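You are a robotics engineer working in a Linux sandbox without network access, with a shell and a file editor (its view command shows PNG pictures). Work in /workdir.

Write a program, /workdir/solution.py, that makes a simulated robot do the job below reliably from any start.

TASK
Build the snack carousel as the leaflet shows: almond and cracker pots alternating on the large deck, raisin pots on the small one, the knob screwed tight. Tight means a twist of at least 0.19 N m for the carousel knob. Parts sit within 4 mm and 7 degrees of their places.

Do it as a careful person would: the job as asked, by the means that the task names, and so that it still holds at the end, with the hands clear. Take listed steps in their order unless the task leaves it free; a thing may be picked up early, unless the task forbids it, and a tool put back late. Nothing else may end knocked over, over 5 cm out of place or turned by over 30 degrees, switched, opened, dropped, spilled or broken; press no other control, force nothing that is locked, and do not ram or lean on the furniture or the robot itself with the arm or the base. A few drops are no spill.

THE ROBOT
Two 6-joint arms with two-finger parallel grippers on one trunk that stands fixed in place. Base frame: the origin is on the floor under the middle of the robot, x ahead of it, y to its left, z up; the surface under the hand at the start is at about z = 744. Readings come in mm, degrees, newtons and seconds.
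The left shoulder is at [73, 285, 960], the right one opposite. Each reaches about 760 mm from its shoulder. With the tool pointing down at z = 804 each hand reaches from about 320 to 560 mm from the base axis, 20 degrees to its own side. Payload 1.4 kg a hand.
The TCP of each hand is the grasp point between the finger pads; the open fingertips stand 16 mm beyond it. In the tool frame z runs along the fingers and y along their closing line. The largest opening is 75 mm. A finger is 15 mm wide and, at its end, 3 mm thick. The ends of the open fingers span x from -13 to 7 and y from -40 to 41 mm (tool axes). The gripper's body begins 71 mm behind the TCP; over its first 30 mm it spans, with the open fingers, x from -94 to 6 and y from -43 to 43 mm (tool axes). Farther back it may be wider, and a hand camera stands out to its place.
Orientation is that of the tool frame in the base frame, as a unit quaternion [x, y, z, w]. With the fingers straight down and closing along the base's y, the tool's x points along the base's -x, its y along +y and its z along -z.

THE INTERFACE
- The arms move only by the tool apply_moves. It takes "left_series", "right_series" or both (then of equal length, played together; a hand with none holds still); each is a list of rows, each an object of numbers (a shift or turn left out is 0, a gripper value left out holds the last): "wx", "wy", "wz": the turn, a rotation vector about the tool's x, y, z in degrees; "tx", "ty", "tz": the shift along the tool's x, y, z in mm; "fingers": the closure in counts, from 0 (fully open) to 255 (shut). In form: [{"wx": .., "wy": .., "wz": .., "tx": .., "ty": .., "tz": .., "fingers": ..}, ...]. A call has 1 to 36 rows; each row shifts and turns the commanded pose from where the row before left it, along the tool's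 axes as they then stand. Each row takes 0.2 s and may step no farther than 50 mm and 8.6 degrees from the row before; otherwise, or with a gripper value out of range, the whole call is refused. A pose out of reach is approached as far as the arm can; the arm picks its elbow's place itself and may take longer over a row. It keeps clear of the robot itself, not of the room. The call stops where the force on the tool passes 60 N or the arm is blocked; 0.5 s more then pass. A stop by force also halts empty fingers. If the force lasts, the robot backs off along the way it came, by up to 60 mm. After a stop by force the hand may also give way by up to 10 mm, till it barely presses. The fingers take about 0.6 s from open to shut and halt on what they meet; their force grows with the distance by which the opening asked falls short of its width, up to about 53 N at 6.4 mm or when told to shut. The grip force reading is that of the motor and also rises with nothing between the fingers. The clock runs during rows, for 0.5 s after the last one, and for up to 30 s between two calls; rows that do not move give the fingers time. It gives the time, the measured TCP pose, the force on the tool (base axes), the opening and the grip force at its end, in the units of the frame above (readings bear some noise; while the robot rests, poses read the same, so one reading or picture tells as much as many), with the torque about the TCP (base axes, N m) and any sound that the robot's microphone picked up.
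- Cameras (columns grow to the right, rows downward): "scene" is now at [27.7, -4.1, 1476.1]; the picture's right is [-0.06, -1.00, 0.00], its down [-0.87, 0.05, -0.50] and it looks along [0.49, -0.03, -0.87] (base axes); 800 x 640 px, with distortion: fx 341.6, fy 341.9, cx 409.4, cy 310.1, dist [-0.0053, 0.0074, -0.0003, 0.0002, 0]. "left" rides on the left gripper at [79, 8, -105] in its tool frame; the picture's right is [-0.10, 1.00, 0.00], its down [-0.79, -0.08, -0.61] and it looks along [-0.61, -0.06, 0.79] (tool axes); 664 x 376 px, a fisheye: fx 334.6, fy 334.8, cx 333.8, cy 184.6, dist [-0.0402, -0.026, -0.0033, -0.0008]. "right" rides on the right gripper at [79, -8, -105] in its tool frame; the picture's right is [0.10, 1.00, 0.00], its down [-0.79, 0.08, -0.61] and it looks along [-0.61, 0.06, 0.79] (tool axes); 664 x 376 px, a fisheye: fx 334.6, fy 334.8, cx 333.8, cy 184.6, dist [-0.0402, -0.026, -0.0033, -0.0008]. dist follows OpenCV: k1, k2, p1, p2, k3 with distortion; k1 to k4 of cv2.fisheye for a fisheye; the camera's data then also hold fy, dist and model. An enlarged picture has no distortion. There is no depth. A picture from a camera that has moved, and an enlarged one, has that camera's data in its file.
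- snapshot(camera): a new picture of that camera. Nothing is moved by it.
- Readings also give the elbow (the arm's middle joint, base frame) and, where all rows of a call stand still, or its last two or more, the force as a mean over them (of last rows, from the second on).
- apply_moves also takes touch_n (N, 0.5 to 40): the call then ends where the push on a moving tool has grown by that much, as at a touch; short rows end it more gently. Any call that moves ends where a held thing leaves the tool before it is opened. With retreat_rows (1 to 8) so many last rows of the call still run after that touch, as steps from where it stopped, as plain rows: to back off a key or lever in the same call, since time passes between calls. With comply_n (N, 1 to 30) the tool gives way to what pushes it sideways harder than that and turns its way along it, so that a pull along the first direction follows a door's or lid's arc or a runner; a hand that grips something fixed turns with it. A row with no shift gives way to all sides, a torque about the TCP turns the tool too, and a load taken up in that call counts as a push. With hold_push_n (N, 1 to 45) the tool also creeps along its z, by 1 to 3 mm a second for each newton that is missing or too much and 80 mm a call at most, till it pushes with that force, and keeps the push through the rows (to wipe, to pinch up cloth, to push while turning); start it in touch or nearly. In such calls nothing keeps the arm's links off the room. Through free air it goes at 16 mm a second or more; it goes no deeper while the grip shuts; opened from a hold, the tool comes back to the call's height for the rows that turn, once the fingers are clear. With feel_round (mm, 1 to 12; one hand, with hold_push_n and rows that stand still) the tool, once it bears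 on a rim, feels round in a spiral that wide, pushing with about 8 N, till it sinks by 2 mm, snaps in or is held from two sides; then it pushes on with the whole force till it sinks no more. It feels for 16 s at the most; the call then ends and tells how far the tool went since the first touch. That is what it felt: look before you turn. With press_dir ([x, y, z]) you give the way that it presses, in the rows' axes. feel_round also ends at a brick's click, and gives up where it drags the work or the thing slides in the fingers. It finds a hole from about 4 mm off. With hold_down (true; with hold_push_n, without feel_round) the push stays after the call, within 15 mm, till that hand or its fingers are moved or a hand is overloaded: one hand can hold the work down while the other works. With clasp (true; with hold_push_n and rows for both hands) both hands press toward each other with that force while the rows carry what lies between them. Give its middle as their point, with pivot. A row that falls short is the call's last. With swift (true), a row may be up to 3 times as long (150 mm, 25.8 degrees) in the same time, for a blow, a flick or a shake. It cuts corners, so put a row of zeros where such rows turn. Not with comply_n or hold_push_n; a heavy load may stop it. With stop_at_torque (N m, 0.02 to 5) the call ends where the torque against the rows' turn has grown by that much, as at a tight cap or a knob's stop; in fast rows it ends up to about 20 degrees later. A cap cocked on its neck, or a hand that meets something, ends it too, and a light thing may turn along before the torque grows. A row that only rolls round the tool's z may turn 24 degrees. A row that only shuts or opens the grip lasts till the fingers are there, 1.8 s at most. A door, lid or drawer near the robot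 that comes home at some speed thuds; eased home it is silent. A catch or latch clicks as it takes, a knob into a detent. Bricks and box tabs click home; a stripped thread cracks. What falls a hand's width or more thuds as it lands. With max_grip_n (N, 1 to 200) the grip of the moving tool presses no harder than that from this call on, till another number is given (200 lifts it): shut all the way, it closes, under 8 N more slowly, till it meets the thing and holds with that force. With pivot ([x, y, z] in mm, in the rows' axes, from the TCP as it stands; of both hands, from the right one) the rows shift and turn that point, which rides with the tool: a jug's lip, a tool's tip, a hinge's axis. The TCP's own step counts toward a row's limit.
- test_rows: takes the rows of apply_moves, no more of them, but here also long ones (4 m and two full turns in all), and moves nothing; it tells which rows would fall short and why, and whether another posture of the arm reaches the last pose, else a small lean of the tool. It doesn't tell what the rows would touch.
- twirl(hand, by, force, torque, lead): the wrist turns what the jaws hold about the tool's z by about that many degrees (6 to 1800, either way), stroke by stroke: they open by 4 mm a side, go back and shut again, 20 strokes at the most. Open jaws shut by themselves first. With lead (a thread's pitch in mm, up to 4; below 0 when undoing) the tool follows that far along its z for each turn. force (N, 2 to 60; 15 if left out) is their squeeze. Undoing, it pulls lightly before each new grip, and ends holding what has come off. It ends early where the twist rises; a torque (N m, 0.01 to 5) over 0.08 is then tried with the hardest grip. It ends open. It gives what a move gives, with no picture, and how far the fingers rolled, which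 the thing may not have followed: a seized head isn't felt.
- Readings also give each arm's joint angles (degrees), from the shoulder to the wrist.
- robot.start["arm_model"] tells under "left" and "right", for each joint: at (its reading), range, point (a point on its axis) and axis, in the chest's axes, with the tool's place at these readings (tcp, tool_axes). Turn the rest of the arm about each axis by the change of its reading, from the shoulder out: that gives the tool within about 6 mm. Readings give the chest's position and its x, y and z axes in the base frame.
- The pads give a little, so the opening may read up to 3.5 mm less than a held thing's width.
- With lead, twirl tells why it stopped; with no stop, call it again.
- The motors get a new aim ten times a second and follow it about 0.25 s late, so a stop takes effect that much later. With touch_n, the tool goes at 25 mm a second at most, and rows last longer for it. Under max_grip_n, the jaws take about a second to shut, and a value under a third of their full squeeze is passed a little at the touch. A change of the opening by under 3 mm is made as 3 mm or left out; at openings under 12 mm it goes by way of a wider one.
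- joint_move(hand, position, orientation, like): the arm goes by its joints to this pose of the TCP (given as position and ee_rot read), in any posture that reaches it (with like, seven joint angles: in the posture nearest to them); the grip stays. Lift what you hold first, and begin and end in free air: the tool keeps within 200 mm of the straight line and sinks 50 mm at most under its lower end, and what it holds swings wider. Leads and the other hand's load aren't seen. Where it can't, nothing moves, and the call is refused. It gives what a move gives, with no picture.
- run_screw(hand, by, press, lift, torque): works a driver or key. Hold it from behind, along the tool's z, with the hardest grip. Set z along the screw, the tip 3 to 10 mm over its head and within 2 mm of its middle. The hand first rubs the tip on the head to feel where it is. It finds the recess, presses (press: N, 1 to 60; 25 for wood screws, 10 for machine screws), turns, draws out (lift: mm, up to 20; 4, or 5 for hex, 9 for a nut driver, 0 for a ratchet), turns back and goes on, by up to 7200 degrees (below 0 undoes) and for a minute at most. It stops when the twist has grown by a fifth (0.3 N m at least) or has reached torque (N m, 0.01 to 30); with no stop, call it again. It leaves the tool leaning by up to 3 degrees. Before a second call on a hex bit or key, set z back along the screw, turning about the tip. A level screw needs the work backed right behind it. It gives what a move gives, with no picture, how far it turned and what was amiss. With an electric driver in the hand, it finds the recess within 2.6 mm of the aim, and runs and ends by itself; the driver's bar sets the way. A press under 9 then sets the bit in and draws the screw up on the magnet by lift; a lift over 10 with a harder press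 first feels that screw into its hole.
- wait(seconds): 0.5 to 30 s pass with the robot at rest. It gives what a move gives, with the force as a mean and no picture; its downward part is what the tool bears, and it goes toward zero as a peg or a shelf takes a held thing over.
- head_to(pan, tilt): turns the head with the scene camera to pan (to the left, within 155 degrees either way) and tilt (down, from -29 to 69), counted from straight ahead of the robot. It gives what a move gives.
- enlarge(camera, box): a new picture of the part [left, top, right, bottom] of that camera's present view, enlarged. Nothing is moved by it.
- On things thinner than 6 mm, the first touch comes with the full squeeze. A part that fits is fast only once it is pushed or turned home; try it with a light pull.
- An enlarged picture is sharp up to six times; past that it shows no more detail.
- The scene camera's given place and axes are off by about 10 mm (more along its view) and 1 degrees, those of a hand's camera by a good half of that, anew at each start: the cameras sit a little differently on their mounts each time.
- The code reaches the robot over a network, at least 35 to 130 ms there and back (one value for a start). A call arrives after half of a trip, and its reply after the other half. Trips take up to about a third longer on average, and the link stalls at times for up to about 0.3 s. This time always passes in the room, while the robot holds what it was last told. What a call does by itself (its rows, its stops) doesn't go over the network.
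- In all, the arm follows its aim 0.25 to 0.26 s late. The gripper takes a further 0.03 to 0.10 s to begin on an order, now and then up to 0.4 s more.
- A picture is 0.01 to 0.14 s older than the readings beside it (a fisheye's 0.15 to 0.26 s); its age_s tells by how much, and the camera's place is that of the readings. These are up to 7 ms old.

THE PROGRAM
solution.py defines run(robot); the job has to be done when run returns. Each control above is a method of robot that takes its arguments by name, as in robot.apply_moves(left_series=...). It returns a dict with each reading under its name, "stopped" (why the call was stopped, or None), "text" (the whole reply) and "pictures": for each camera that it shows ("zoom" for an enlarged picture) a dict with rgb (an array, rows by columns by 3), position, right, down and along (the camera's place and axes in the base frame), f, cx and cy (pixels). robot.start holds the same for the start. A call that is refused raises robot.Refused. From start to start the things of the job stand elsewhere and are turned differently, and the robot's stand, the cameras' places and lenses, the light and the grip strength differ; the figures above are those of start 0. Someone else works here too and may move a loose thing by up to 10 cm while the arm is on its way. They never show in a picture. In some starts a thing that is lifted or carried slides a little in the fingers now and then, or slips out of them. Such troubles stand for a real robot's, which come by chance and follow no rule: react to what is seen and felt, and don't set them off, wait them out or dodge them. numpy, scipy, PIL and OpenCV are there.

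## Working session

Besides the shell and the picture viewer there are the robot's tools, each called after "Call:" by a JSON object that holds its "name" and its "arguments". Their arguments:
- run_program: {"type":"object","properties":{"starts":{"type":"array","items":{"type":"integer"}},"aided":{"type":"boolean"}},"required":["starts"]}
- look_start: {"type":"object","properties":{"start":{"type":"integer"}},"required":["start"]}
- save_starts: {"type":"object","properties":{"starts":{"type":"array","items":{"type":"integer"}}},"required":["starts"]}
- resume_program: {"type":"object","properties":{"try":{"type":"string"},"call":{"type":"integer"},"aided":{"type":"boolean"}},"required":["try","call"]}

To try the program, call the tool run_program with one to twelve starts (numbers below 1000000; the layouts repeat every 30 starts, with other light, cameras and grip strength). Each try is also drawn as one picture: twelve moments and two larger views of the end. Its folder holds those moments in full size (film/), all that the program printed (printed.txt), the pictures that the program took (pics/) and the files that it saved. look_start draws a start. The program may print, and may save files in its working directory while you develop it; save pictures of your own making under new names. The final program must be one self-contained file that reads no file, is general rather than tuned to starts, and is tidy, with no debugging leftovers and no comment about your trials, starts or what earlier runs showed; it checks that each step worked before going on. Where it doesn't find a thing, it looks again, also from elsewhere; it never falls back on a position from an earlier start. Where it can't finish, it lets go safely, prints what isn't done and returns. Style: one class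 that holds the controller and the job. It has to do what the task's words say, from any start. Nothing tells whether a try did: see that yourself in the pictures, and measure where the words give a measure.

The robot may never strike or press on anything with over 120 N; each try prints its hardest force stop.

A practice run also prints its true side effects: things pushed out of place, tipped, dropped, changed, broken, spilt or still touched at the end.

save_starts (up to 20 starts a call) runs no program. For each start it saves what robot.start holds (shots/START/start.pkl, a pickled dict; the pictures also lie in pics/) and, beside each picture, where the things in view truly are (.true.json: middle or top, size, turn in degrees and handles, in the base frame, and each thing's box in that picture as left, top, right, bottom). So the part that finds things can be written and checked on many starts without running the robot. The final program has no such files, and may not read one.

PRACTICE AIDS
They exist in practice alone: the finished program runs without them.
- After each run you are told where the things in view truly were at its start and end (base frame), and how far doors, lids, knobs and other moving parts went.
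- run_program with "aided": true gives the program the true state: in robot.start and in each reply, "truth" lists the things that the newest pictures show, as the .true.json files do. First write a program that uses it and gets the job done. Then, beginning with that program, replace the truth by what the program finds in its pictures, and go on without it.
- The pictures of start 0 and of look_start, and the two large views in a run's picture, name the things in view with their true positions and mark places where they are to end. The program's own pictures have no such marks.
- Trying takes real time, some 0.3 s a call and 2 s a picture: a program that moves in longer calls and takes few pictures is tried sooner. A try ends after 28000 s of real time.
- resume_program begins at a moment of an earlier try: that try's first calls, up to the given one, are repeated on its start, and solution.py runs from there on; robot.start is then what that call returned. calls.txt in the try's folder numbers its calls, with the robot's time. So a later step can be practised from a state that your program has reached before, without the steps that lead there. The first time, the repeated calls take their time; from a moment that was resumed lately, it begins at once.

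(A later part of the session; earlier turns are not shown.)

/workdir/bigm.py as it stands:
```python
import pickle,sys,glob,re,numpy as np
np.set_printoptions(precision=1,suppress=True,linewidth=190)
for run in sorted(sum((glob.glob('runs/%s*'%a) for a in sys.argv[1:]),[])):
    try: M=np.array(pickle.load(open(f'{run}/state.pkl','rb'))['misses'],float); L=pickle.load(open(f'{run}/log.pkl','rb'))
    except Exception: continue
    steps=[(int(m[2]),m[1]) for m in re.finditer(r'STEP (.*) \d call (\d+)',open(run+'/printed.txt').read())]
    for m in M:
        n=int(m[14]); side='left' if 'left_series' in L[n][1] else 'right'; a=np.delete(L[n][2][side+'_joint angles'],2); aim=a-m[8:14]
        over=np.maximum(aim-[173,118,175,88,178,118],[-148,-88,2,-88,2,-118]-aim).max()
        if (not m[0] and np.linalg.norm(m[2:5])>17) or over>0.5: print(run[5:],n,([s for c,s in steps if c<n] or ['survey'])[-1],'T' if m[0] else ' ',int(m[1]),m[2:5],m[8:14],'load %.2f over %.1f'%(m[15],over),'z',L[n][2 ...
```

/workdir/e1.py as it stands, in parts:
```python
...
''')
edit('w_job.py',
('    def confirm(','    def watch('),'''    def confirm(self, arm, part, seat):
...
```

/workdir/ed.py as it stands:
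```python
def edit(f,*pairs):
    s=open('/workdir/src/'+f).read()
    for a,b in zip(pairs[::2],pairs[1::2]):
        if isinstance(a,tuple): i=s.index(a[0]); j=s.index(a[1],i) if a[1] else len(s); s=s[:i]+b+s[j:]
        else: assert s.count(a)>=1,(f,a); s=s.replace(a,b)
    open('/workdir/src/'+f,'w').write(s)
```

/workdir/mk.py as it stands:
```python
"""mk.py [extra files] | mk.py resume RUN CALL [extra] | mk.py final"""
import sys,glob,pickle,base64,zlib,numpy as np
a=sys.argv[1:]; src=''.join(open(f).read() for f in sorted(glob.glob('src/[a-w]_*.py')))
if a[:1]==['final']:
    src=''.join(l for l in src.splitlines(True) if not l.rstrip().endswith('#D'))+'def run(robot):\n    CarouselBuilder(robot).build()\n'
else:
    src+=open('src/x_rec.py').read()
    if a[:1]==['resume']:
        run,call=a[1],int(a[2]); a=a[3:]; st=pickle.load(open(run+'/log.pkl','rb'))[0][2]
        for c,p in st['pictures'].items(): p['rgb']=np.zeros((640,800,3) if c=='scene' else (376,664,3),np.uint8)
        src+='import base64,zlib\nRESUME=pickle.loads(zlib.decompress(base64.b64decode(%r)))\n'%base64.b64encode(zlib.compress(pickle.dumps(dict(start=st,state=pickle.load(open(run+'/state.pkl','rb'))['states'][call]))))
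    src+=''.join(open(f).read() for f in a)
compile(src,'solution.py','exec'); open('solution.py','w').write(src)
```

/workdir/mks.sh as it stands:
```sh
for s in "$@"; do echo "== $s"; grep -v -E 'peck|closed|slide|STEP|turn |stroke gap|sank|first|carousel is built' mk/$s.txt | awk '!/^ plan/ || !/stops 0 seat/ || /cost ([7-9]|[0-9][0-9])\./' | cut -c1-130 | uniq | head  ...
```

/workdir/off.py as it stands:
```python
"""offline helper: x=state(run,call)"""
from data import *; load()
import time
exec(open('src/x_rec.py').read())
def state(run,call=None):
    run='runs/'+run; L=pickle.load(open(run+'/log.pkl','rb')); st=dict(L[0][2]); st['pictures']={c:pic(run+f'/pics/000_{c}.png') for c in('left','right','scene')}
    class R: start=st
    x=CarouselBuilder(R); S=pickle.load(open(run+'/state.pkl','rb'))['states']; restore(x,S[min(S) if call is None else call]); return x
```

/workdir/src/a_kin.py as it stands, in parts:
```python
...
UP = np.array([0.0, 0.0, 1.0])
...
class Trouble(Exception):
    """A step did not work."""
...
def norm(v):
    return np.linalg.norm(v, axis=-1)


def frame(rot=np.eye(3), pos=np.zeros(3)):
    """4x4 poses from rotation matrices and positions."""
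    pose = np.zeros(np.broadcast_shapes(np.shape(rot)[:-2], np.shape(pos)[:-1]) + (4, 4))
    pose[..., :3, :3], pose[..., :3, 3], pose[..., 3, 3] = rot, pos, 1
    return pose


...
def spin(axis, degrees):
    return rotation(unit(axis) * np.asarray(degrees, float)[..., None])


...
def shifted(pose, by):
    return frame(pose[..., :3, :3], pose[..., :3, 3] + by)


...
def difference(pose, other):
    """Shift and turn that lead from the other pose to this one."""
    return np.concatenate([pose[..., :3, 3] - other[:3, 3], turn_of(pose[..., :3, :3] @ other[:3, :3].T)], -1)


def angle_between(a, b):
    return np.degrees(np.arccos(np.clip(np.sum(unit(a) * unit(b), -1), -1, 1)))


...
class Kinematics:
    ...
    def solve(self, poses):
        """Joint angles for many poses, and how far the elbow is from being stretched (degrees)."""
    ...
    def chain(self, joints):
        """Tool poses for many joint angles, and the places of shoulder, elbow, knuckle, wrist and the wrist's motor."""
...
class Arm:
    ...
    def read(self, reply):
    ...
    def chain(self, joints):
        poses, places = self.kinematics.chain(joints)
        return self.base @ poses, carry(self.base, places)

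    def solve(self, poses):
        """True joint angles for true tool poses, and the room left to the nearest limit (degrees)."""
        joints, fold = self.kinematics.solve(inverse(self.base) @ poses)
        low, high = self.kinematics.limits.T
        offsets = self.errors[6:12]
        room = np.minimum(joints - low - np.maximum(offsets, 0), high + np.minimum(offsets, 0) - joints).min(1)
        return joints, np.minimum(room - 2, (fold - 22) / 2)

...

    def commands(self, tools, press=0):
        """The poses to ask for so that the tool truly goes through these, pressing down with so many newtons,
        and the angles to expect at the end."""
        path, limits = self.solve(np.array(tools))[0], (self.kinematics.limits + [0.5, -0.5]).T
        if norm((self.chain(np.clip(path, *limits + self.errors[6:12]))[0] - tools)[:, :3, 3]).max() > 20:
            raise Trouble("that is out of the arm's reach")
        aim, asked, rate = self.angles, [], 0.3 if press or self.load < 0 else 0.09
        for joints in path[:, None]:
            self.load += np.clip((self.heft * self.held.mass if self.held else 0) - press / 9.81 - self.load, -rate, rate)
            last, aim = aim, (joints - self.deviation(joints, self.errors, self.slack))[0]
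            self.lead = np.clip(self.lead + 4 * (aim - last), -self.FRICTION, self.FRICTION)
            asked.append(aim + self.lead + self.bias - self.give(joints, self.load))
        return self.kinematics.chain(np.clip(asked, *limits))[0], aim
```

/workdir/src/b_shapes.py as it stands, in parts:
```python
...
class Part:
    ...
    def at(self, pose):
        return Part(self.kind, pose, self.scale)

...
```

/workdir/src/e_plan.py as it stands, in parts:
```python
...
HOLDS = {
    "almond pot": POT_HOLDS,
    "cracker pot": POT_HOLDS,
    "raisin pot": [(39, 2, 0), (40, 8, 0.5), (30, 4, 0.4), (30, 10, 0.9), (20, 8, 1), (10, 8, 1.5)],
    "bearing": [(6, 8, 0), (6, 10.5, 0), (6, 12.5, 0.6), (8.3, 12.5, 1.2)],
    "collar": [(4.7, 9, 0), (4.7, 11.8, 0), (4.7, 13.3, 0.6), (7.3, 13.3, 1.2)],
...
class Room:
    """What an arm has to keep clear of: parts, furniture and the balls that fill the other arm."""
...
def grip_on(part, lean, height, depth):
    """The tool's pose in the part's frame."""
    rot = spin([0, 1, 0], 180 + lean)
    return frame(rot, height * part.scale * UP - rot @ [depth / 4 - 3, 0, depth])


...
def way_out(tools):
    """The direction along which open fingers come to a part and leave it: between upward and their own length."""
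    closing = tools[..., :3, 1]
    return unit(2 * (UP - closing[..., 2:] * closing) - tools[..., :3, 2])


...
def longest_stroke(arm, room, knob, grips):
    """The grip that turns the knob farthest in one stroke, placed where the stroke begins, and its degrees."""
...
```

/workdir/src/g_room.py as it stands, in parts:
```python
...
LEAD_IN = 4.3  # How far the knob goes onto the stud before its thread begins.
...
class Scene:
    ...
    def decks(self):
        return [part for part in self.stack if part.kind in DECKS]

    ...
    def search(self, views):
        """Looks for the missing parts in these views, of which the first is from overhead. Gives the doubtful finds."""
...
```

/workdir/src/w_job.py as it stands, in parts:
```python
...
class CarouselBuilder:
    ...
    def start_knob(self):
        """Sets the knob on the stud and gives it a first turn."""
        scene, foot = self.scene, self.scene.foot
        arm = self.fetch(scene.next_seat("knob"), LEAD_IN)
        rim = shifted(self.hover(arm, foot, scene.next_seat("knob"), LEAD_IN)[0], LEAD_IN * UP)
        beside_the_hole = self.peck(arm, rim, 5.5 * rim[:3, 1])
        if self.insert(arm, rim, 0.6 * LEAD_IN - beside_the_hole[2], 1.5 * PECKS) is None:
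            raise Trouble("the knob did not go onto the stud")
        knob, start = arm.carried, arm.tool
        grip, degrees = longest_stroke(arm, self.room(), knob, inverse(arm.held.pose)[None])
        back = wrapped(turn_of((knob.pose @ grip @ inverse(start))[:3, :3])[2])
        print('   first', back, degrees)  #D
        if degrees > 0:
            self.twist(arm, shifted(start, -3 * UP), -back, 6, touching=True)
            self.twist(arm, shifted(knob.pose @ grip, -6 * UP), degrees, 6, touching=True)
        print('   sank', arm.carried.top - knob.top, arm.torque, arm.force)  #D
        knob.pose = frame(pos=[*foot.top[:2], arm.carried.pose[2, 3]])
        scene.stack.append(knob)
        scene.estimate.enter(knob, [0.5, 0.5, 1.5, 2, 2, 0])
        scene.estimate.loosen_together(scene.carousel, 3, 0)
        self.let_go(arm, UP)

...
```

```bash
cd /workdir && export OMP_NUM_THREADS=1 OPENBLAS_NUM_THREADS=1 && python3 - <<'E'
from ed import edit
edit('a_kin.py','''    def commands(self, tools, press=0):''','''    def nearest_joints(self, tools):
        """True joint angles for these poses. Where a joint meets its limit, the tool keeps its place and leans a little."""
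        limits = (self.kinematics.limits + [1.5, -1.5]).T + self.errors[6:12]
        leaning = frame(self.chain(np.clip(self.solve(tools)[0], *limits))[0][:, :3, :3], tools[:, :3, 3])
        joints = np.clip(self.solve(leaning)[0], *limits)
        reached = self.chain(joints)[0]
        if norm((reached - tools)[:, :3, 3]).max() > 20 or angle_between(reached[:, :3, 2], tools[:, :3, 2]).max() > 12:
            raise Trouble("that is out of the arm's reach")
        return joints

    def commands(self, tools, press=0):''',
'''        path, limits = self.solve(np.array(tools))[0], (self.kinematics.limits + [0.5, -0.5]).T
        if norm((self.chain(np.clip(path, *limits + self.errors[6:12]))[0] - tools)[:, :3, 3]).max() > 20:
            raise Trouble("that is out of the arm's reach")
''','''        path, limits = self.nearest_joints(np.array(tools)), (self.kinematics.limits + [0.5, -0.5]).T
''')
edit('w_job.py','0.6 * LEAD_IN - beside','0.5 * LEAD_IN - beside')
E
python3 - <<'E'
from off import *
x=state('028_start134',751); scene=x.scene; knob=scene.stack[-1]
room = Room([part for part in scene.parts if part is not knob], scene.furniture)
grips = np.array([grip_on(knob, lean, *HOLDS["knob"][0][:2]) for lean in range(-70, 31, 5)])
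arm=x.left; grip,deg=longest_stroke(arm,room,knob,grips)
t=frame(spin(UP,-deg),knob.pose[:3,3])@grip
T=shifted(t,np.arange(0,45,5)[:,None]*way_out(t))
print(arm.solve(T)[0]); J=arm.nearest_joints(T); print(J); print(np.array([difference(a,b) for a,b in zip(arm.chain(J)[0],T)]))
E
(timeout 500 python3 mock2.py 028_start134 > mk/134.txt 2>&1 &) ; timeout 500 python3 mock2.py 027_start140 > mk/140.txt 2>&1; sleep 20; ./mks.sh 134 140; tail -n 2 mk/134.txt mk/140.txt
```

```text
[[ 21.5  47.7  44.2  84.7  55.1 -82.8]
 [ 21.4  48.2  42.1  86.4  55.1 -82.9]
 [ 21.2  48.8  39.9  88.1  55.1 -83.1]
 [ 21.1  49.5  37.4  89.9  55.  -83.2]
 [ 21.   50.4  34.6  91.9  55.  -83.4]
 [ 20.9  50.3  33.7  92.9  55.  -83.5]
 [ 20.8  49.9  33.7  93.5  55.  -83.7]
 [ 20.6  49.4  33.7  94.   55.  -83.8]
 [ 20.5  49.   33.7  94.6  55.  -84. ]]
[[ 21.5  47.7  44.2  84.7  55.1 -82.8]
 [ 21.4  48.2  42.1  86.4  55.1 -82.9]
 [ 21.2  48.1  41.1  87.2  55.1 -83.1]
 [ 21.1  45.4  44.9  84.3  55.  -83.2]
 [ 21.   42.6  48.8  81.3  55.  -83.4]
 [ 20.9  41.5  49.7  80.6  55.  -83.5]
 [ 20.8  41.1  49.3  80.9  55.  -83.7]
 [ 20.6  40.7  48.9  81.3  55.  -83.8]
 [ 20.5  40.4  48.4  81.7  55.  -84. ]]
[[ 0.   0.   0.  -0.  -0.  -0. ]
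 [ 0.   0.  -0.   0.  -0.  -0. ]
 [ 0.   0.   0.  -0.1 -0.3 -0. ]
 [ 0.   0.   0.  -0.8 -2.  -0. ]
 [ 0.  -0.   0.  -1.5 -3.9 -0. ]
 [ 0.   0.   0.  -1.8 -4.9 -0. ]
 [ 0.  -0.   0.  -2.  -5.4 -0. ]
 [ 0.   0.   0.  -2.2 -5.9 -0. ]
 [-0.  -0.   0.  -2.3 -6.4 -0. ]]
== 134
   route gap 22 slack 1.6 [15.2 15.6]
 plan right cracker pot [503. -50. 769.] tilt 0 lean 0 hold 0 cost 7.0 take 1.6 stops 1 (array([330., -40., 769.]), array([0., 0.,
   route gap 22 slack -5.8 [27.  21.2]
   route gap 22 slack -4.6 [22.  22.9]
   route gap 22 slack -5.1 [21.9 22.5]
   route gap 22 slack -0.8 [21.7 21.6]
   route gap 22 slack -11.5 [27.  17.5]
 plan right raisin pot [ 398. -509.  760.] tilt 90 lean -135 hold 2 cost 18.4 take 4.7 stops 1 (array([ 440., -270.,  768.]), arra
   route gap 22 slack -2.8 [20.8 27. ]
   strokes left 37.5 70.00000000000001
MOCK 028_start134 412 calls 816 s, cpu 128
== 140
 plan left cracker pot [539. -20. 779.] tilt 11 lean -30 hold 0 cost 7.5 take 2.1 stops 1 (array([470., -90., 782.]), array([0., 0
 plan left short spacer [449.  -5. 754.] tilt 86 lean 40 hold 2 cost 9.4 take 3.3 stops 1 (array([390.,  50., 750.]), array([0., 0
   route gap 22 slack -1.0 [27.  25.9]
 plan right cracker pot [ 708. -149.  764.] tilt 89 lean -135 hold 4 cost 18.8 take 4.9 stops 1 (array([ 530., -150.,  776.]), arr
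 plan right cracker pot [ 708. -149.  764.] tilt 89 lean -140 hold 5 cost 19.3 take 5.1 stops 1 (array([ 530., -150.,  776.]), arr
 plan right almond pot [677. -92. 779.] tilt 42 lean -100 hold 0 cost 13.7 take 3.0 stops 1 (array([ 530., -150.,  776.]), array([
   route gap 22 slack -5.0 [27.  15.3]
 plan right cracker pot [ 708. -149.  764.] tilt 89 lean -135 hold 4 cost 18.8 take 4.9 stops 1 (array([ 470., -300.,  776.]), arr
 plan right cracker pot [ 708. -149.  764.] tilt 89 lean -135 hold 4 cost 19.9 take 4.9 stops 1 (array([ 470., -300.,  776.]), arr
 plan right almond pot [ 530. -150.  776.] tilt 90 lean 40 hold 0 cost 7.7 take 2.3 stops 1 (array([470., -80., 782.]), array([0.,
   route gap 22 slack -14.0 [27.  16.6]
 plan right cracker pot [ 708. -149.  764.] tilt 89 lean -135 hold 4 cost 21.5 take 4.9 stops 2 (array([ 560., -160.,  776.]), arr
   strokes left 135.0 54.99999999999998
MOCK 027_start140 455 calls 899 s, cpu 200
==> mk/134.txt <==
The carousel is built and its knob is tight.
MOCK 028_start134 412 calls 816 s, cpu 128

==> mk/140.txt <==
The carousel is built and its knob is tight.
MOCK 027_start140 455 calls 899 s, cpu 200
```

```bash
cd /workdir && export OMP_NUM_THREADS=1 OPENBLAS_NUM_THREADS=1 && cat > t.py <<'E'
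from off import *
import re
for run in sorted(glob.glob('runs/02[478]_*')):
    m=re.search(r'STEP None \d call (\d+)',open(run+'/printed.txt').read())
    if not m: continue
    x=state(run[5:],int(m[1])); scene=x.scene; knob=scene.stack[-1]; knob.pose=frame(pos=knob.pose[:3,3]); out=[]
    for a in x.arms:
        if not hasattr(a,'barred'): a.barred=np.zeros((0,6))
    grips = np.array([grip_on(knob, lean, *HOLDS["knob"][0][:2]) for lean in range(-70, 31, 5)])
    for turn,dz in (0,0),(0,-9),(30,0),(30,0),(30,0):
        scene.turn(scene.decks[1],turn)
        room = Room([part for part in scene.parts if part is not knob], scene.furniture); k=knob.at(shifted(knob.pose,dz*UP))
        out.append(' '.join('%3d/%2d'%(d,angle_between(g[:3,2],-UP)+.5) for g,d in (longest_stroke(arm,room,k,grips) for arm in x.arms)))
    print(run[5:],knob.pose[:3,3],'%.2f'%scene.scale,' | '.join(out))
E
python3 t.py
```

```text
024_start35 [462.2 -11.9 927.2] 1.02 135/40 142/40 | 135/40 142/35 | 135/40 142/40 | 135/40 142/40 | 135/40 142/40
024_start40 [591.4 -24.5 917.4] 0.96 112/70 112/70 | 112/70 112/70 | 112/70 112/70 | 112/70 112/70 | 112/70 112/70
024_start82 [497.9  41.8 934.5] 1.06 135/45 135/70 | 135/40 135/65 | 135/45 135/70 | 135/45 135/70 | 135/45 135/70
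024_start96 [528.5  42.  911.9] 0.95 135/45 120/65 | 135/45 120/65 | 135/45 120/65 | 135/45 120/65 | 135/45 120/65
027_start122 [499.7 -30.3 916.2] 0.96 127/60 135/50 | 127/55 142/55 | 127/60 135/50 | 127/60 135/50 | 127/60 135/50
027_start123 [526.1  71.4 914.4] 0.95 127/45 120/70 | 127/45 120/70 | 127/45 120/70 | 127/45 120/70 | 127/45 120/70
027_start124 [493.6  12.5 919.8] 0.99 127/45 135/45 | 135/50 135/40 | 127/45 135/45 | 127/45 135/45 | 127/45 135/45
027_start127 [528.3 -19.9 916.7] 0.96 127/70 135/55 | 127/70 135/55 | 127/70 135/55 | 127/70 135/55 | 127/70 135/55
027_start139 [471.1 -10.2 936.4] 1.07 135/45 142/50 | 135/45 142/45 | 135/45 142/50 | 135/45 142/50 | 135/45 142/50
027_start140 [550.5  86.4 938.6] 1.08 135/60 105/70 | 135/55 105/70 | 135/60 105/70 | 135/60 105/70 | 135/60 105/70
027_start143 [474.3  74.4 925.8] 0.99 142/30 127/60 | 150/35 127/55 | 142/30 127/60 | 142/30 127/60 | 142/30 127/60
028_start121 [487.7  -3.5 924. ] 1.00 127/45 135/50 | 135/50 135/45 | 127/45 135/50 | 127/45 135/50 | 127/45 135/50
028_start128 [535.9  80.8 914.9] 0.96 127/50 112/70 | 127/45 105/60 | 127/50 112/70 | 127/50 112/70 | 127/50 112/70
028_start129 [489.7   0.9 932.7] 1.06 127/55 135/50 | 127/50 142/55 | 127/55 135/50 | 127/55 135/50 | 127/55 135/50
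028_start131 [509.    0.9 924. ] 1.01 127/55 127/50 | 127/50 127/50 | 127/55 127/50 | 127/55 127/50 | 127/55 127/50
028_start132 [443.2 -35.1 923.1] 1.00 142/50 150/30 | 142/45 150/20 | 142/50 150/30 | 142/50 150/30 | 142/50 150/30
028_start133 [521.   31.1 926.9] 1.03 135/60 120/60 | 135/60 120/60 | 135/60 120/60 | 135/60 120/60 | 135/60 120/60
028_start134 [460.7  58.5 920.2] 0.98 150/35 127/60 | 150/30 127/55 | 150/35 127/60 | 150/35 127/60 | 150/35 127/60
028_start135 [480.6 -55.8 911.3] 0.94 127/55 150/30 | 127/50 150/25 | 127/55 150/30 | 127/55 150/30 | 127/55 150/30
```

```bash
cd /workdir && python3 mk.py
```

```text
(no output)
```

Call:
{"name": "run_program", "arguments": {"starts": [137,138,141,144,145,147,148,149]}}

```text
start 137: the program ran to its end; ended at 1566 s after 800 calls; force stops 0; side effects: none; picture: runs/029_start137/film.png
truly, at the start (base frame, mm): thrust bearing middle [351.0, -158.0, 763.0], turned -88.0 degrees; large deck middle [350.0, 243.0, 775.0], turned 93.0 degrees; almond pot middle [534.0, -93.0, 788.0], turned 58.0 degrees; cracker pot middle [533.0, -185.0, 788.0], turned 6.0 degrees; almond pot middle [531.0, -376.0, 788.0], turned 121.0 degrees; cracker pot middle [537.0, -287.0, 788.0], turned 141.0 degrees; almond pot middle [452.0, -212.0, 788.0], turned -119.0 degrees; cracker pot middle [433.0, -126.0, 788.0], turned 167.0 degrees; long spacer middle [363.0, -197.0, 778.0], turned -102.0 degrees; small deck middle [457.0, 488.0, 773.0], turned 9.0 degrees; raisin pot middle [559.0, -491.0, 781.0], turned -101.0 degrees; raisin pot middle [453.0, -295.0, 781.0], turned -79.0 degrees; raisin pot middle [293.0, -340.0, 768.0], turned 86.0 degrees; short spacer middle [357.0, -102.0,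 766.0], turned 55.0 degrees; brass collar middle [374.0, -403.0, 761.0], turned 66.0 degrees; carousel knob middle [441.0, -465.0, 778.0], turned -56.0 degrees
truly, at the end (base frame, mm): large deck middle [467.0, 23.0, 803.0], turned 125.0 degrees; almond pot middle [400.0, 55.0, 823.0], turned -24.0 degrees; cracker pot middle [460.0, 96.0, 823.0], turned -60.0 degrees; almond pot middle [471.0, -50.0, 823.0], turned 51.0 degrees; cracker pot middle [405.0, -18.0, 823.0], turned -160.0 degrees; almond pot middle [526.0, 65.0, 823.0], turned 105.0 degrees; cracker pot middle [532.0, -8.0, 823.0], turned 177.0 degrees; small deck middle [467.0, 23.0, 883.0], turned -51.0 degrees; raisin pot middle [515.0, 5.0, 898.0], turned 35.0 degrees; raisin pot middle [425.0, -9.0, 898.0], turned 21.0 degrees; raisin pot middle [460.0, 76.0, 898.0], turned 40.0 degrees; short spacer middle [467.0, 23.0, 911.0], turned 106.0 degrees; brass collar middle [467.0, 23.0, 925.0], turned -48.0 degrees; carousel knob middle [467.0, 23.0, 953.0], turned -73.0 degrees
736 0.7971089262715882
The carousel is built and its knob is tight.
                                                                                                                                                                                                                                                                                                                                                                                                                                                                                                                                                                                                                                                                                                                                                                                                                                                                                                                                                                                                                                                                                                                                                                                                                                                                                                            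                                                                                                                                                                                                                                                                                                                                                                                                                                                                                                                                                                                                                                                                                                                                                                                                                                                                                                                                                                                                                                                                                                                                                                                    
END t 1565.6 real 2529 cpu 178

start 138: the program ran to its end; ended at 1582 s after 772 calls; force stops 0; side effects: none; picture: runs/029_start138/film.png
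truly, at the start (base frame, mm): thrust bearing middle [370.0, -99.0, 740.0], turned 4.0 degrees; large deck middle [404.0, 238.0, 762.0], turned 155.0 degrees; almond pot middle [561.0, -146.0, 772.0], turned 3.0 degrees; cracker pot middle [565.0, -221.0, 772.0], turned 43.0 degrees; almond pot middle [490.0, -381.0, 772.0], turned 109.0 degrees; cracker pot middle [358.0, -199.0, 757.0], turned 95.0 degrees; almond pot middle [496.0, -225.0, 772.0], turned -117.0 degrees; cracker pot middle [480.0, -93.0, 768.0], turned 85.0 degrees; long spacer middle [570.0, -47.0, 753.0], turned 5.0 degrees; small deck middle [294.0, 487.0, 760.0], turned 6.0 degrees; raisin pot middle [658.0, -440.0, 753.0], turned 86.0 degrees; raisin pot middle [550.0, -316.0, 765.0], turned -1.0 degrees; raisin pot middle [360.0, -486.0, 753.0], turned 90.0 degrees; short spacer middle [430.0, -305.0, 751.0], turned -87.0 degrees; brass collar middle [434.0, -380.0, 747.0], turned -87.0 degrees; carousel knob middle [506.0, -466.0, 762.0], turned 129.0 degrees
truly, at the end (base frame, mm): large deck middle [462.0, 31.0, 785.0], turned 109.0 degrees; almond pot middle [512.0, -15.0, 804.0], turned -157.0 degrees; cracker pot middle [412.0, 76.0, 804.0], turned 171.0 degrees; almond pot middle [397.0, 10.0, 804.0], turned -23.0 degrees; cracker pot middle [447.0, -35.0, 804.0], turned -8.0 degrees; almond pot middle [476.0, 96.0, 804.0], turned -29.0 degrees; small deck middle [463.0, 31.0, 859.0], turned -6.0 degrees; raisin pot middle [424.0, 60.0, 873.0], turned 59.0 degrees; raisin pot middle [506.0, 50.0, 873.0], turned -102.0 degrees; raisin pot middle [459.0, -19.0, 873.0], turned -52.0 degrees; short spacer middle [463.0, 30.0, 884.0], turned -17.0 degrees; brass collar middle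 [463.0, 30.0, 898.0], turned 7.0 degrees; carousel knob middle [462.0, 30.0, 923.0], turned -121.0 degrees
76747 0.70543627805067
The carousel is built and its knob is tight.
                                                                                                                                                                                                                                                                                                                                                                                                                                                                                                                                                                                                                                                                                                                                                                                                                                                                                                                                                                                                                                                                                                                                                                                                                                                                                                                                                                                                                                                                                                                                                                                                                                                                                                                                                                                                                                                                                                                                                                                                                                                                                                                                                                                                                                                                                                                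                                                                                                                                                                                
END t 1581.6 real 2500 cpu 197

start 141: the program ran to its end; ended at 2067 s after 943 calls; force stops 0; side effects: none; picture: runs/029_start141/film.png
truly, at the start (base frame, mm): thrust bearing middle [346.0, -172.0, 762.0], turned -108.0 degrees; large deck middle [438.0, 205.0, 775.0], turned -20.0 degrees; almond pot middle [562.0, -208.0, 783.0], turned -176.0 degrees; cracker pot middle [513.0, -136.0, 777.0], turned -87.0 degrees; almond pot middle [294.0, -292.0, 781.0], turned -109.0 degrees; cracker pot middle [539.0, -334.0, 781.0], turned 116.0 degrees; almond pot middle [454.0, -297.0, 785.0], turned -158.0 degrees; cracker pot middle [421.0, -183.0, 785.0], turned 167.0 degrees; long spacer middle [539.0, -256.0, 767.0], turned -122.0 degrees; small deck middle [525.0, 452.0, 773.0], turned -86.0 degrees; raisin pot middle [441.0, -519.0, 779.0], turned -36.0 degrees; raisin pot middle [401.0, -394.0, 779.0], turned -17.0 degrees; raisin pot middle [369.0, -509.0, 779.0], turned -28.0 degrees; short spacer middle [391.0, -324.0, 765.0], turned 179.0 degrees; brass collar middle [324.0, -441.0, 761.0], turned 84.0 degrees; carousel knob middle [487.0, -432.0, 776.0], turned 174.0 degrees
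truly, at the end (base frame, mm): large deck middle [462.0, -22.0, 799.0], turned -71.0 degrees; almond pot middle [513.0, -66.0, 817.0], turned -146.0 degrees; cracker pot middle [411.0, 22.0, 817.0], turned 25.0 degrees; almond pot middle [475.0, 43.0, 817.0], turned 167.0 degrees; cracker pot middle [448.0, -89.0, 817.0], turned -140.0 degrees; almond pot middle [398.0, -45.0, 817.0], turned -171.0 degrees; small deck middle [462.0, -23.0, 873.0], turned 106.0 degrees; raisin pot middle [452.0, -69.0, 886.0], turned 122.0 degrees; raisin pot middle [427.0, 9.0, 886.0], turned -170.0 degrees; raisin pot middle [508.0, -9.0, 886.0], turned -167.0 degrees; short spacer middle [462.0, -23.0, 898.0], turned -106.0 degrees; brass collar middle [462.0, -23.0, 911.0], turned 9.0 degrees; carousel knob middle [462.0, -23.0, 937.0], turned -65.0 degrees; jar board middle [413.0, -341.0, 756.0], turned -96.0 degrees
216 0.8171587946180727
The carousel is built and its knob is tight.
                                                                                                                                                                                                                                                                                                                                                                                                                                                                                                                                                                                                                                                                                                                                                                                                                                                                                                                                                                                                                                                                                                                                                                                                                                                                                                                                                                                                                                                                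                                                                                                                                                                                                                                                                                                                                                                                                                                                                                                                                                                                                                                                                                                                                                                                                                                                                                                                                                                                                                                
END t 2066.9 real 3110 cpu 442

start 144: the program ran to its end; ended at 1691 s after 857 calls; force stops 0; side effects: none; picture: runs/029_start144/film.png
truly, at the start (base frame, mm): thrust bearing middle [454.0, -227.0, 764.0], turned -84.0 degrees; large deck middle [458.0, 192.0, 777.0], turned 147.0 degrees; almond pot middle [636.0, -155.0, 782.0], turned -61.0 degrees; cracker pot middle [606.0, -247.0, 787.0], turned -106.0 degrees; almond pot middle [616.0, -440.0, 787.0], turned 126.0 degrees; cracker pot middle [608.0, -364.0, 787.0], turned 86.0 degrees; almond pot middle [523.0, -143.0, 772.0], turned -176.0 degrees; cracker pot middle [424.0, -83.0, 779.0], turned -114.0 degrees; long spacer middle [433.0, -143.0, 769.0], turned 7.0 degrees; small deck middle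 [440.0, 452.0, 775.0], turned -111.0 degrees; raisin pot middle [625.0, -531.0, 781.0], turned -54.0 degrees; raisin pot middle [539.0, -371.0, 781.0], turned -74.0 degrees; raisin pot middle [501.0, -442.0, 781.0], turned 50.0 degrees; short spacer middle [501.0, -305.0, 767.0], turned -53.0 degrees; brass collar middle [444.0, -515.0, 760.0], turned -127.0 degrees; carousel knob middle [428.0, -291.0, 778.0], turned -9.0 degrees
truly, at the end (base frame, mm): large deck middle [530.0, -32.0, 801.0], turned 93.0 degrees; almond pot middle [492.0, 24.0, 820.0], turned -169.0 degrees; cracker pot middle [560.0, 28.0, 820.0], turned -37.0 degrees; cracker pot middle [567.0, -89.0, 820.0], turned -124.0 degrees; almond pot middle [499.0, -93.0, 820.0], turned -156.0 degrees; cracker pot middle [462.0, -36.0, 820.0], turned -165.0 degrees; small deck middle [530.0, -31.0, 875.0], turned -80.0 degrees; raisin pot middle [481.0, -39.0, 889.0], turned 71.0 degrees; raisin pot middle [560.0, -68.0, 889.0], turned 89.0 degrees; raisin pot middle [546.0, 15.0, 889.0], turned -149.0 degrees; short spacer middle [530.0, -32.0, 901.0], turned 105.0 degrees; brass collar middle [530.0, -32.0, 914.0], turned 3.0 degrees; carousel knob middle [529.0, -32.0, 940.0], turned -3.0 degrees
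865 0.7325699325876888
The carousel is built and its knob is tight.
                                                                                                                                                                                                                                                                                                                                                                                                                                                                                                                                                                                                                                                                                                                                                                                                                                                                                                                                                                                                                                                                                                                                                                                                                                                                                                                                                                                                                                                                                                                                                                                                                                                                                                                                                                                                                                                                                                                                                                                                                                                                                                                                                                                                                                                                                                                                                                                                                            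                                                                    
END t 1690.9 real 2905 cpu 190

start 145: the program ran to its end; ended at 1712 s after 893 calls; force stops 0; side effects: none; picture: runs/029_start145/film.png
truly, at the start (base frame, mm): thrust bearing middle [440.0, -150.0, 753.0], turned 92.0 degrees; large deck middle [474.0, 273.0, 766.0], turned 33.0 degrees; almond pot middle [628.0, -92.0, 773.0], turned -42.0 degrees; cracker pot middle [599.0, -216.0, 776.0], turned 35.0 degrees; almond pot middle [587.0, -396.0, 776.0], turned 146.0 degrees; cracker pot middle [471.0, -70.0, 768.0], turned -176.0 degrees; almond pot middle [530.0, -211.0, 776.0], turned -125.0 degrees; cracker pot middle [639.0, -294.0, 773.0], turned 163.0 degrees; long spacer middle [397.0, -229.0, 750.0], turned -96.0 degrees; small deck middle [485.0, 495.0, 764.0], turned 83.0 degrees; raisin pot middle [511.0, -353.0, 770.0], turned 20.0 degrees; raisin pot middle [524.0, -285.0, 770.0], turned -85.0 degrees; raisin pot middle [366.0, -429.0, 758.0], turned -90.0 degrees; short spacer middle [563.0, -78.0, 748.0], turned 109.0 degrees; brass collar middle [604.0, -497.0, 744.0], turned 69.0 degrees; carousel knob middle [465.0, -451.0, 767.0], turned 52.0 degrees
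truly, at the end (base frame, mm): large deck middle [565.0, 34.0, 790.0], turned -108.0 degrees; almond pot middle [515.0, -10.0, 808.0], turned -142.0 degrees; cracker pot middle [502.0, 53.0, 808.0], turned 116.0 degrees; almond pot middle [551.0, 98.0, 808.0], turned -11.0 degrees; cracker pot middle [579.0, -31.0, 808.0], turned -128.0 degrees; small deck middle [566.0, 34.0, 863.0], turned -111.0 degrees; raisin pot middle [521.0, 50.0, 876.0], turned 83.0 degrees; raisin pot middle [604.0, 64.0, 876.0], turned -154.0 degrees; raisin pot middle [574.0, -14.0, 876.0], turned -136.0 degrees; short spacer middle [566.0, 34.0, 888.0], turned -165.0 degrees; brass collar middle [566.0, 34.0, 901.0], turned -179.0 degrees; carousel knob middle [566.0, 34.0, 926.0], turned 91.0 degrees
136 0.7624383524603702
The carousel is built and its knob is tight.
                                                                                                                                                                                                                                                                                                                                                                                                                                                                                                                                                                                                                                                                                                                                                                                                                                                                                                                                                                                                                                                                                                                                                                                                                                                                                                                                                                                                                                                                                                                                                                                               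                                                                                                                                                                                                                                                                                                                                                                                                                                                                                                                                                                                                                                                                                                                                                                                                                                                                                                 
END t 1712.0 real 2722 cpu 209

start 147: the program ran to its end; ended at 1628 s after 807 calls; force stops 0; side effects: none; picture: runs/029_start147/film.png
truly, at the start (base frame, mm): thrust bearing middle [426.0, -208.0, 745.0], turned -53.0 degrees; large deck middle [474.0, 115.0, 761.0], turned -168.0 degrees; almond pot middle [616.0, -223.0, 768.0], turned -45.0 degrees; cracker pot middle [625.0, -381.0, 767.0], turned 21.0 degrees; almond pot middle [594.0, -619.0, 768.0], turned 2.0 degrees; cracker pot middle [511.0, -424.0, 771.0], turned -166.0 degrees; almond pot middle [505.0, -339.0, 771.0], turned -122.0 degrees; cracker pot middle [530.0, -263.0, 771.0], turned 35.0 degrees; long spacer middle [470.0, -278.0, 762.0], turned 154.0 degrees; small deck middle [479.0, 397.0, 759.0], turned 149.0 degrees; raisin pot middle [402.0, -638.0, 753.0], turned 174.0 degrees; raisin pot middle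 [407.0, -345.0, 765.0], turned 151.0 degrees; raisin pot middle [353.0, -518.0, 753.0], turned -93.0 degrees; short spacer middle [569.0, -455.0, 751.0], turned 179.0 degrees; brass collar middle [618.0, -555.0, 739.0], turned -79.0 degrees; carousel knob middle [480.0, -595.0, 762.0], turned 28.0 degrees
truly, at the end (base frame, mm): large deck middle [529.0, -90.0, 785.0], turned -178.0 degrees; almond pot middle [470.0, -58.0, 803.0], turned -48.0 degrees; cracker pot middle [471.0, -124.0, 803.0], turned 93.0 degrees; almond pot middle [531.0, -156.0, 803.0], turned 146.0 degrees; cracker pot middle [527.0, -25.0, 803.0], turned -48.0 degrees; small deck middle [528.0, -90.0, 857.0], turned 177.0 degrees; raisin pot middle [485.0, -113.0, 871.0], turned -39.0 degrees; raisin pot middle [567.0, -117.0, 871.0], turned -50.0 degrees; raisin pot middle [530.0, -44.0, 871.0], turned -116.0 degrees; short spacer middle [528.0, -90.0, 882.0], turned -94.0 degrees; brass collar middle [528.0, -91.0, 895.0], turned 32.0 degrees; carousel knob middle [528.0, -90.0, 921.0], turned -126.0 degrees
029 0.7490826024345536
The carousel is built and its knob is tight.
                                                                                                                                                                                                                                                                                                                                                                                                                                                                                                                                                                                                                                                                                                                                                                                                                                                                                                                                                                                                                                                                                                                                                                                                                                                                   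                                                                                                                                                                                                                                                                                                                                                                                                                                                                                                                                                                                                                                                                                                                                                                                                                                                                                                                                                                                                                                                                                                                                                                                                                             
END t 1627.7 real 2669 cpu 248

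start 148: the program ran to its end; ended at 1516 s after 792 calls; force stops 0; side effects: none; picture: runs/029_start148/film.png
truly, at the start (base frame, mm): thrust bearing middle [369.0, -187.0, 757.0], turned -82.0 degrees; large deck middle [387.0, 244.0, 770.0], turned 6.0 degrees; almond pot middle [543.0, -78.0, 777.0], turned 45.0 degrees; cracker pot middle [614.0, -201.0, 766.0], turned 87.0 degrees; almond pot middle [479.0, -450.0, 781.0], turned -173.0 degrees; cracker pot middle [600.0, -267.0, 776.0], turned -28.0 degrees; almond pot middle [468.0, -174.0, 781.0], turned 86.0 degrees; cracker pot middle [425.0, -81.0, 772.0], turned -175.0 degrees; long spacer middle [377.0, -237.0, 771.0], turned -13.0 degrees; small deck middle [419.0, 471.0, 768.0], turned -101.0 degrees; raisin pot middle [674.0, -414.0, 765.0], turned -69.0 degrees; raisin pot middle [479.0, -293.0, 774.0], turned -75.0 degrees; raisin pot middle [395.0, -442.0, 774.0], turned 136.0 degrees; short spacer middle [408.0, -299.0, 760.0], turned -85.0 degrees; brass collar middle [385.0, -377.0, 756.0], turned -3.0 degrees; carousel knob middle [547.0, -439.0, 771.0], turned -2.0 degrees
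truly, at the end (base frame, mm): large deck middle [473.0, 33.0, 794.0], turned 123.0 degrees; almond pot middle [531.0, 70.0, 813.0], turned -135.0 degrees; cracker pot middle [414.0, -4.0, 813.0], turned -102.0 degrees; almond pot middle [475.0, -37.0, 813.0], turned -69.0 degrees; cracker pot middle [470.0, 102.0, 813.0], turned -95.0 degrees; almond pot middle [411.0, 65.0, 813.0], turned 69.0 degrees; cracker pot middle [534.0, 1.0, 813.0], turned 29.0 degrees; small deck middle [473.0, 32.0, 869.0], turned 63.0 degrees; raisin pot middle [432.0, 5.0, 883.0], turned -11.0 degrees; raisin pot middle [471.0, 80.0, 883.0], turned -88.0 degrees; raisin pot middle [517.0, 10.0, 883.0], turned -72.0 degrees; short spacer middle [473.0, 33.0, 895.0], turned -46.0 degrees; brass collar middle [473.0, 32.0, 908.0], turned 52.0 degrees; carousel knob middle [473.0, 33.0, 934.0], turned 87.0 degrees
074 0.7186032444931229
The carousel is built and its knob is tight.
                                                                                                                                                                                                                                                                                                                                                                                                                                                                                                                                                                                                                                                                                                                                                                                                                                                                                                                                                                                                                                                                                                                                                                                                                                                                                                                                                                                                                                                                              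                                                                                                                                                                                                                                                                                                                                                                                                                                                                                                                                                                                                                                                                                                                                                                                                                                                                                                                                                                                                                  
END t 1515.5 real 2372 cpu 185

start 149: the program ran to its end; ended at 1534 s after 744 calls; force stops 0; side effects: none; picture: runs/029_start149/film.png
truly, at the start (base frame, mm): thrust bearing middle [459.0, -243.0, 759.0], turned 170.0 degrees; large deck middle [489.0, 106.0, 773.0], turned 82.0 degrees; almond pot middle [308.0, -419.0, 784.0], turned 11.0 degrees; cracker pot middle [536.0, -218.0, 780.0], turned -92.0 degrees; almond pot middle [479.0, -513.0, 784.0], turned 114.0 degrees; cracker pot middle [348.0, -269.0, 784.0], turned -71.0 degrees; almond pot middle [504.0, -367.0, 784.0], turned -29.0 degrees; cracker pot middle [514.0, -303.0, 784.0], turned 176.0 degrees; long spacer middle [349.0, -162.0, 765.0], turned 179.0 degrees; small deck middle [550.0, 344.0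, 771.0], turned 58.0 degrees; raisin pot middle [491.0, -607.0, 777.0], turned 45.0 degrees; raisin pot middle [402.0, -362.0, 777.0], turned -104.0 degrees; raisin pot middle [356.0, -506.0, 777.0], turned -87.0 degrees; short spacer middle [375.0, -208.0, 758.0], turned 10.0 degrees; brass collar middle [346.0, -566.0, 758.0], turned -77.0 degrees; carousel knob middle [416.0, -595.0, 774.0], turned -33.0 degrees
truly, at the end (base frame, mm): large deck middle [465.0, -107.0, 799.0], turned -158.0 degrees; almond pot middle [394.0, -97.0, 818.0], turned -122.0 degrees; cracker pot middle [421.0, -163.0, 818.0], turned -67.0 degrees; almond pot middle [492.0, -172.0, 818.0], turned -87.0 degrees; almond pot middle [509.0, -51.0, 818.0], turned 48.0 degrees; cracker pot middle [438.0, -42.0, 818.0], turned -59.0 degrees; small deck middle [466.0, -107.0, 877.0], turned -153.0 degrees; raisin pot middle [437.0, -150.0, 891.0], turned 162.0 degrees; raisin pot middle [442.0, -61.0, 891.0], turned 65.0 degrees; raisin pot middle [518.0, -109.0, 891.0], turned -147.0 degrees; short spacer middle [465.0, -107.0, 903.0], turned 130.0 degrees; brass collar middle [466.0, -108.0, 917.0], turned 81.0 degrees; carousel knob middle [466.0, -108.0, 945.0], turned 114.0 degrees
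986 0.6386949580774681
The carousel is built and its knob is tight.
                                                                                                                                                                                                                                                                                                                                                                                                                                                                                                                                                                                                                                                                                                                                                                                                                                                                                                                                                                                                                                                                                                                                                                                                                                                                                                                                                                                                                                                                                                                                                                                                                                                                                                                                                                                                                                                                                                                                                                                                                                                                                                                                                                                                                                                                                                                                                                                                                            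                                                                    
END t 1533.9 real 2476 cpu 203
```

```bash
cd /workdir; grep -nE "Trouble|Not done|!!|lost|Traceback|wrench" runs/029_start*/printed.txt | grep -v "torque grew" | cut -c6-190; python3 bigm.py 029 | cut -c1-170
```

```text
029_start137/printed.txt:296:      wrench 8 [38. 31. 30. 32. 57.] [ 1.  -0.6 -3.9  0.2  0.1  1.3]
029_start138/printed.txt:39:   lost cracker pot [481.2 -97.6 772.9]
029_start138/printed.txt:40:   lost cracker pot [481.2 -97.6 772.9]
029_start138/printed.txt:41:Trouble (large deck): something is not where it was
029_start138/printed.txt:294:      wrench 8 [21. 26. 30. 27. 29. 50. 29. 42.] [ 0.8  4.1 -3.4  0.5  0.1  1.4]
029_start141/printed.txt:354:      wrench 8 [20. 23. 31. 23. 25. 27. 31. 39.] [-2.1  0.2 -2.6 -0.4  0.7  1.6]
029_start144/printed.txt:304:      wrench 8 [24. 22. 29. 24. 37. 22. 29. 11.] [-3.  -4.7  3.3  0.2 -1.4  0.9]
029_start144/printed.txt:312:      wrench 8 [38. 44. 40. 27. 30. 30. 35. 36.] [-2.   0.7 -0.2  0.4  0.1  0.9]
029_start145/printed.txt:108:Trouble (pot): the almond pot does not sit at its place
029_start145/printed.txt:192:   !! call 481 the right tool went since the first touch: [-0.6, -1.0, -56.8] [218.2, 341.5, 1168.0] [563.3, 34.5, 875.1] 953.0
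029_start145/printed.txt:323:Trouble (tightening): that is out of the arm's reach
029_start145/printed.txt:332:      wrench 8 [22. 25. 26. 26. 28. 41. 66.] [-0.1  0.3  1.6  0.  -0.7  1.2]
029_start147/printed.txt:72:   lost cracker pot [ 529.6 -263.   777. ]
029_start147/printed.txt:73:   lost cracker pot [ 529.6 -263.   777. ]
029_start147/printed.txt:74:Trouble (pot): something is not where it was
029_start147/printed.txt:313:      wrench 8 [21. 22. 21. 22. 33. 27. 33. 34.] [-2.   1.7  0.1  0.1 -0.2  1.4]
029_start148/printed.txt:291:      wrench 8 [ 29.  24.  28.  28.  30.  31.  39. -10.] [ 1.5  1.2 -1.1  0.8 -0.1  2.2]
029_start149/printed.txt:284:      wrench 8 [18. 23. 26. 29. 29. 34. 40. 31.] [-0.7 -0.4 -0.9 -0.2  0.4  2.5]
```

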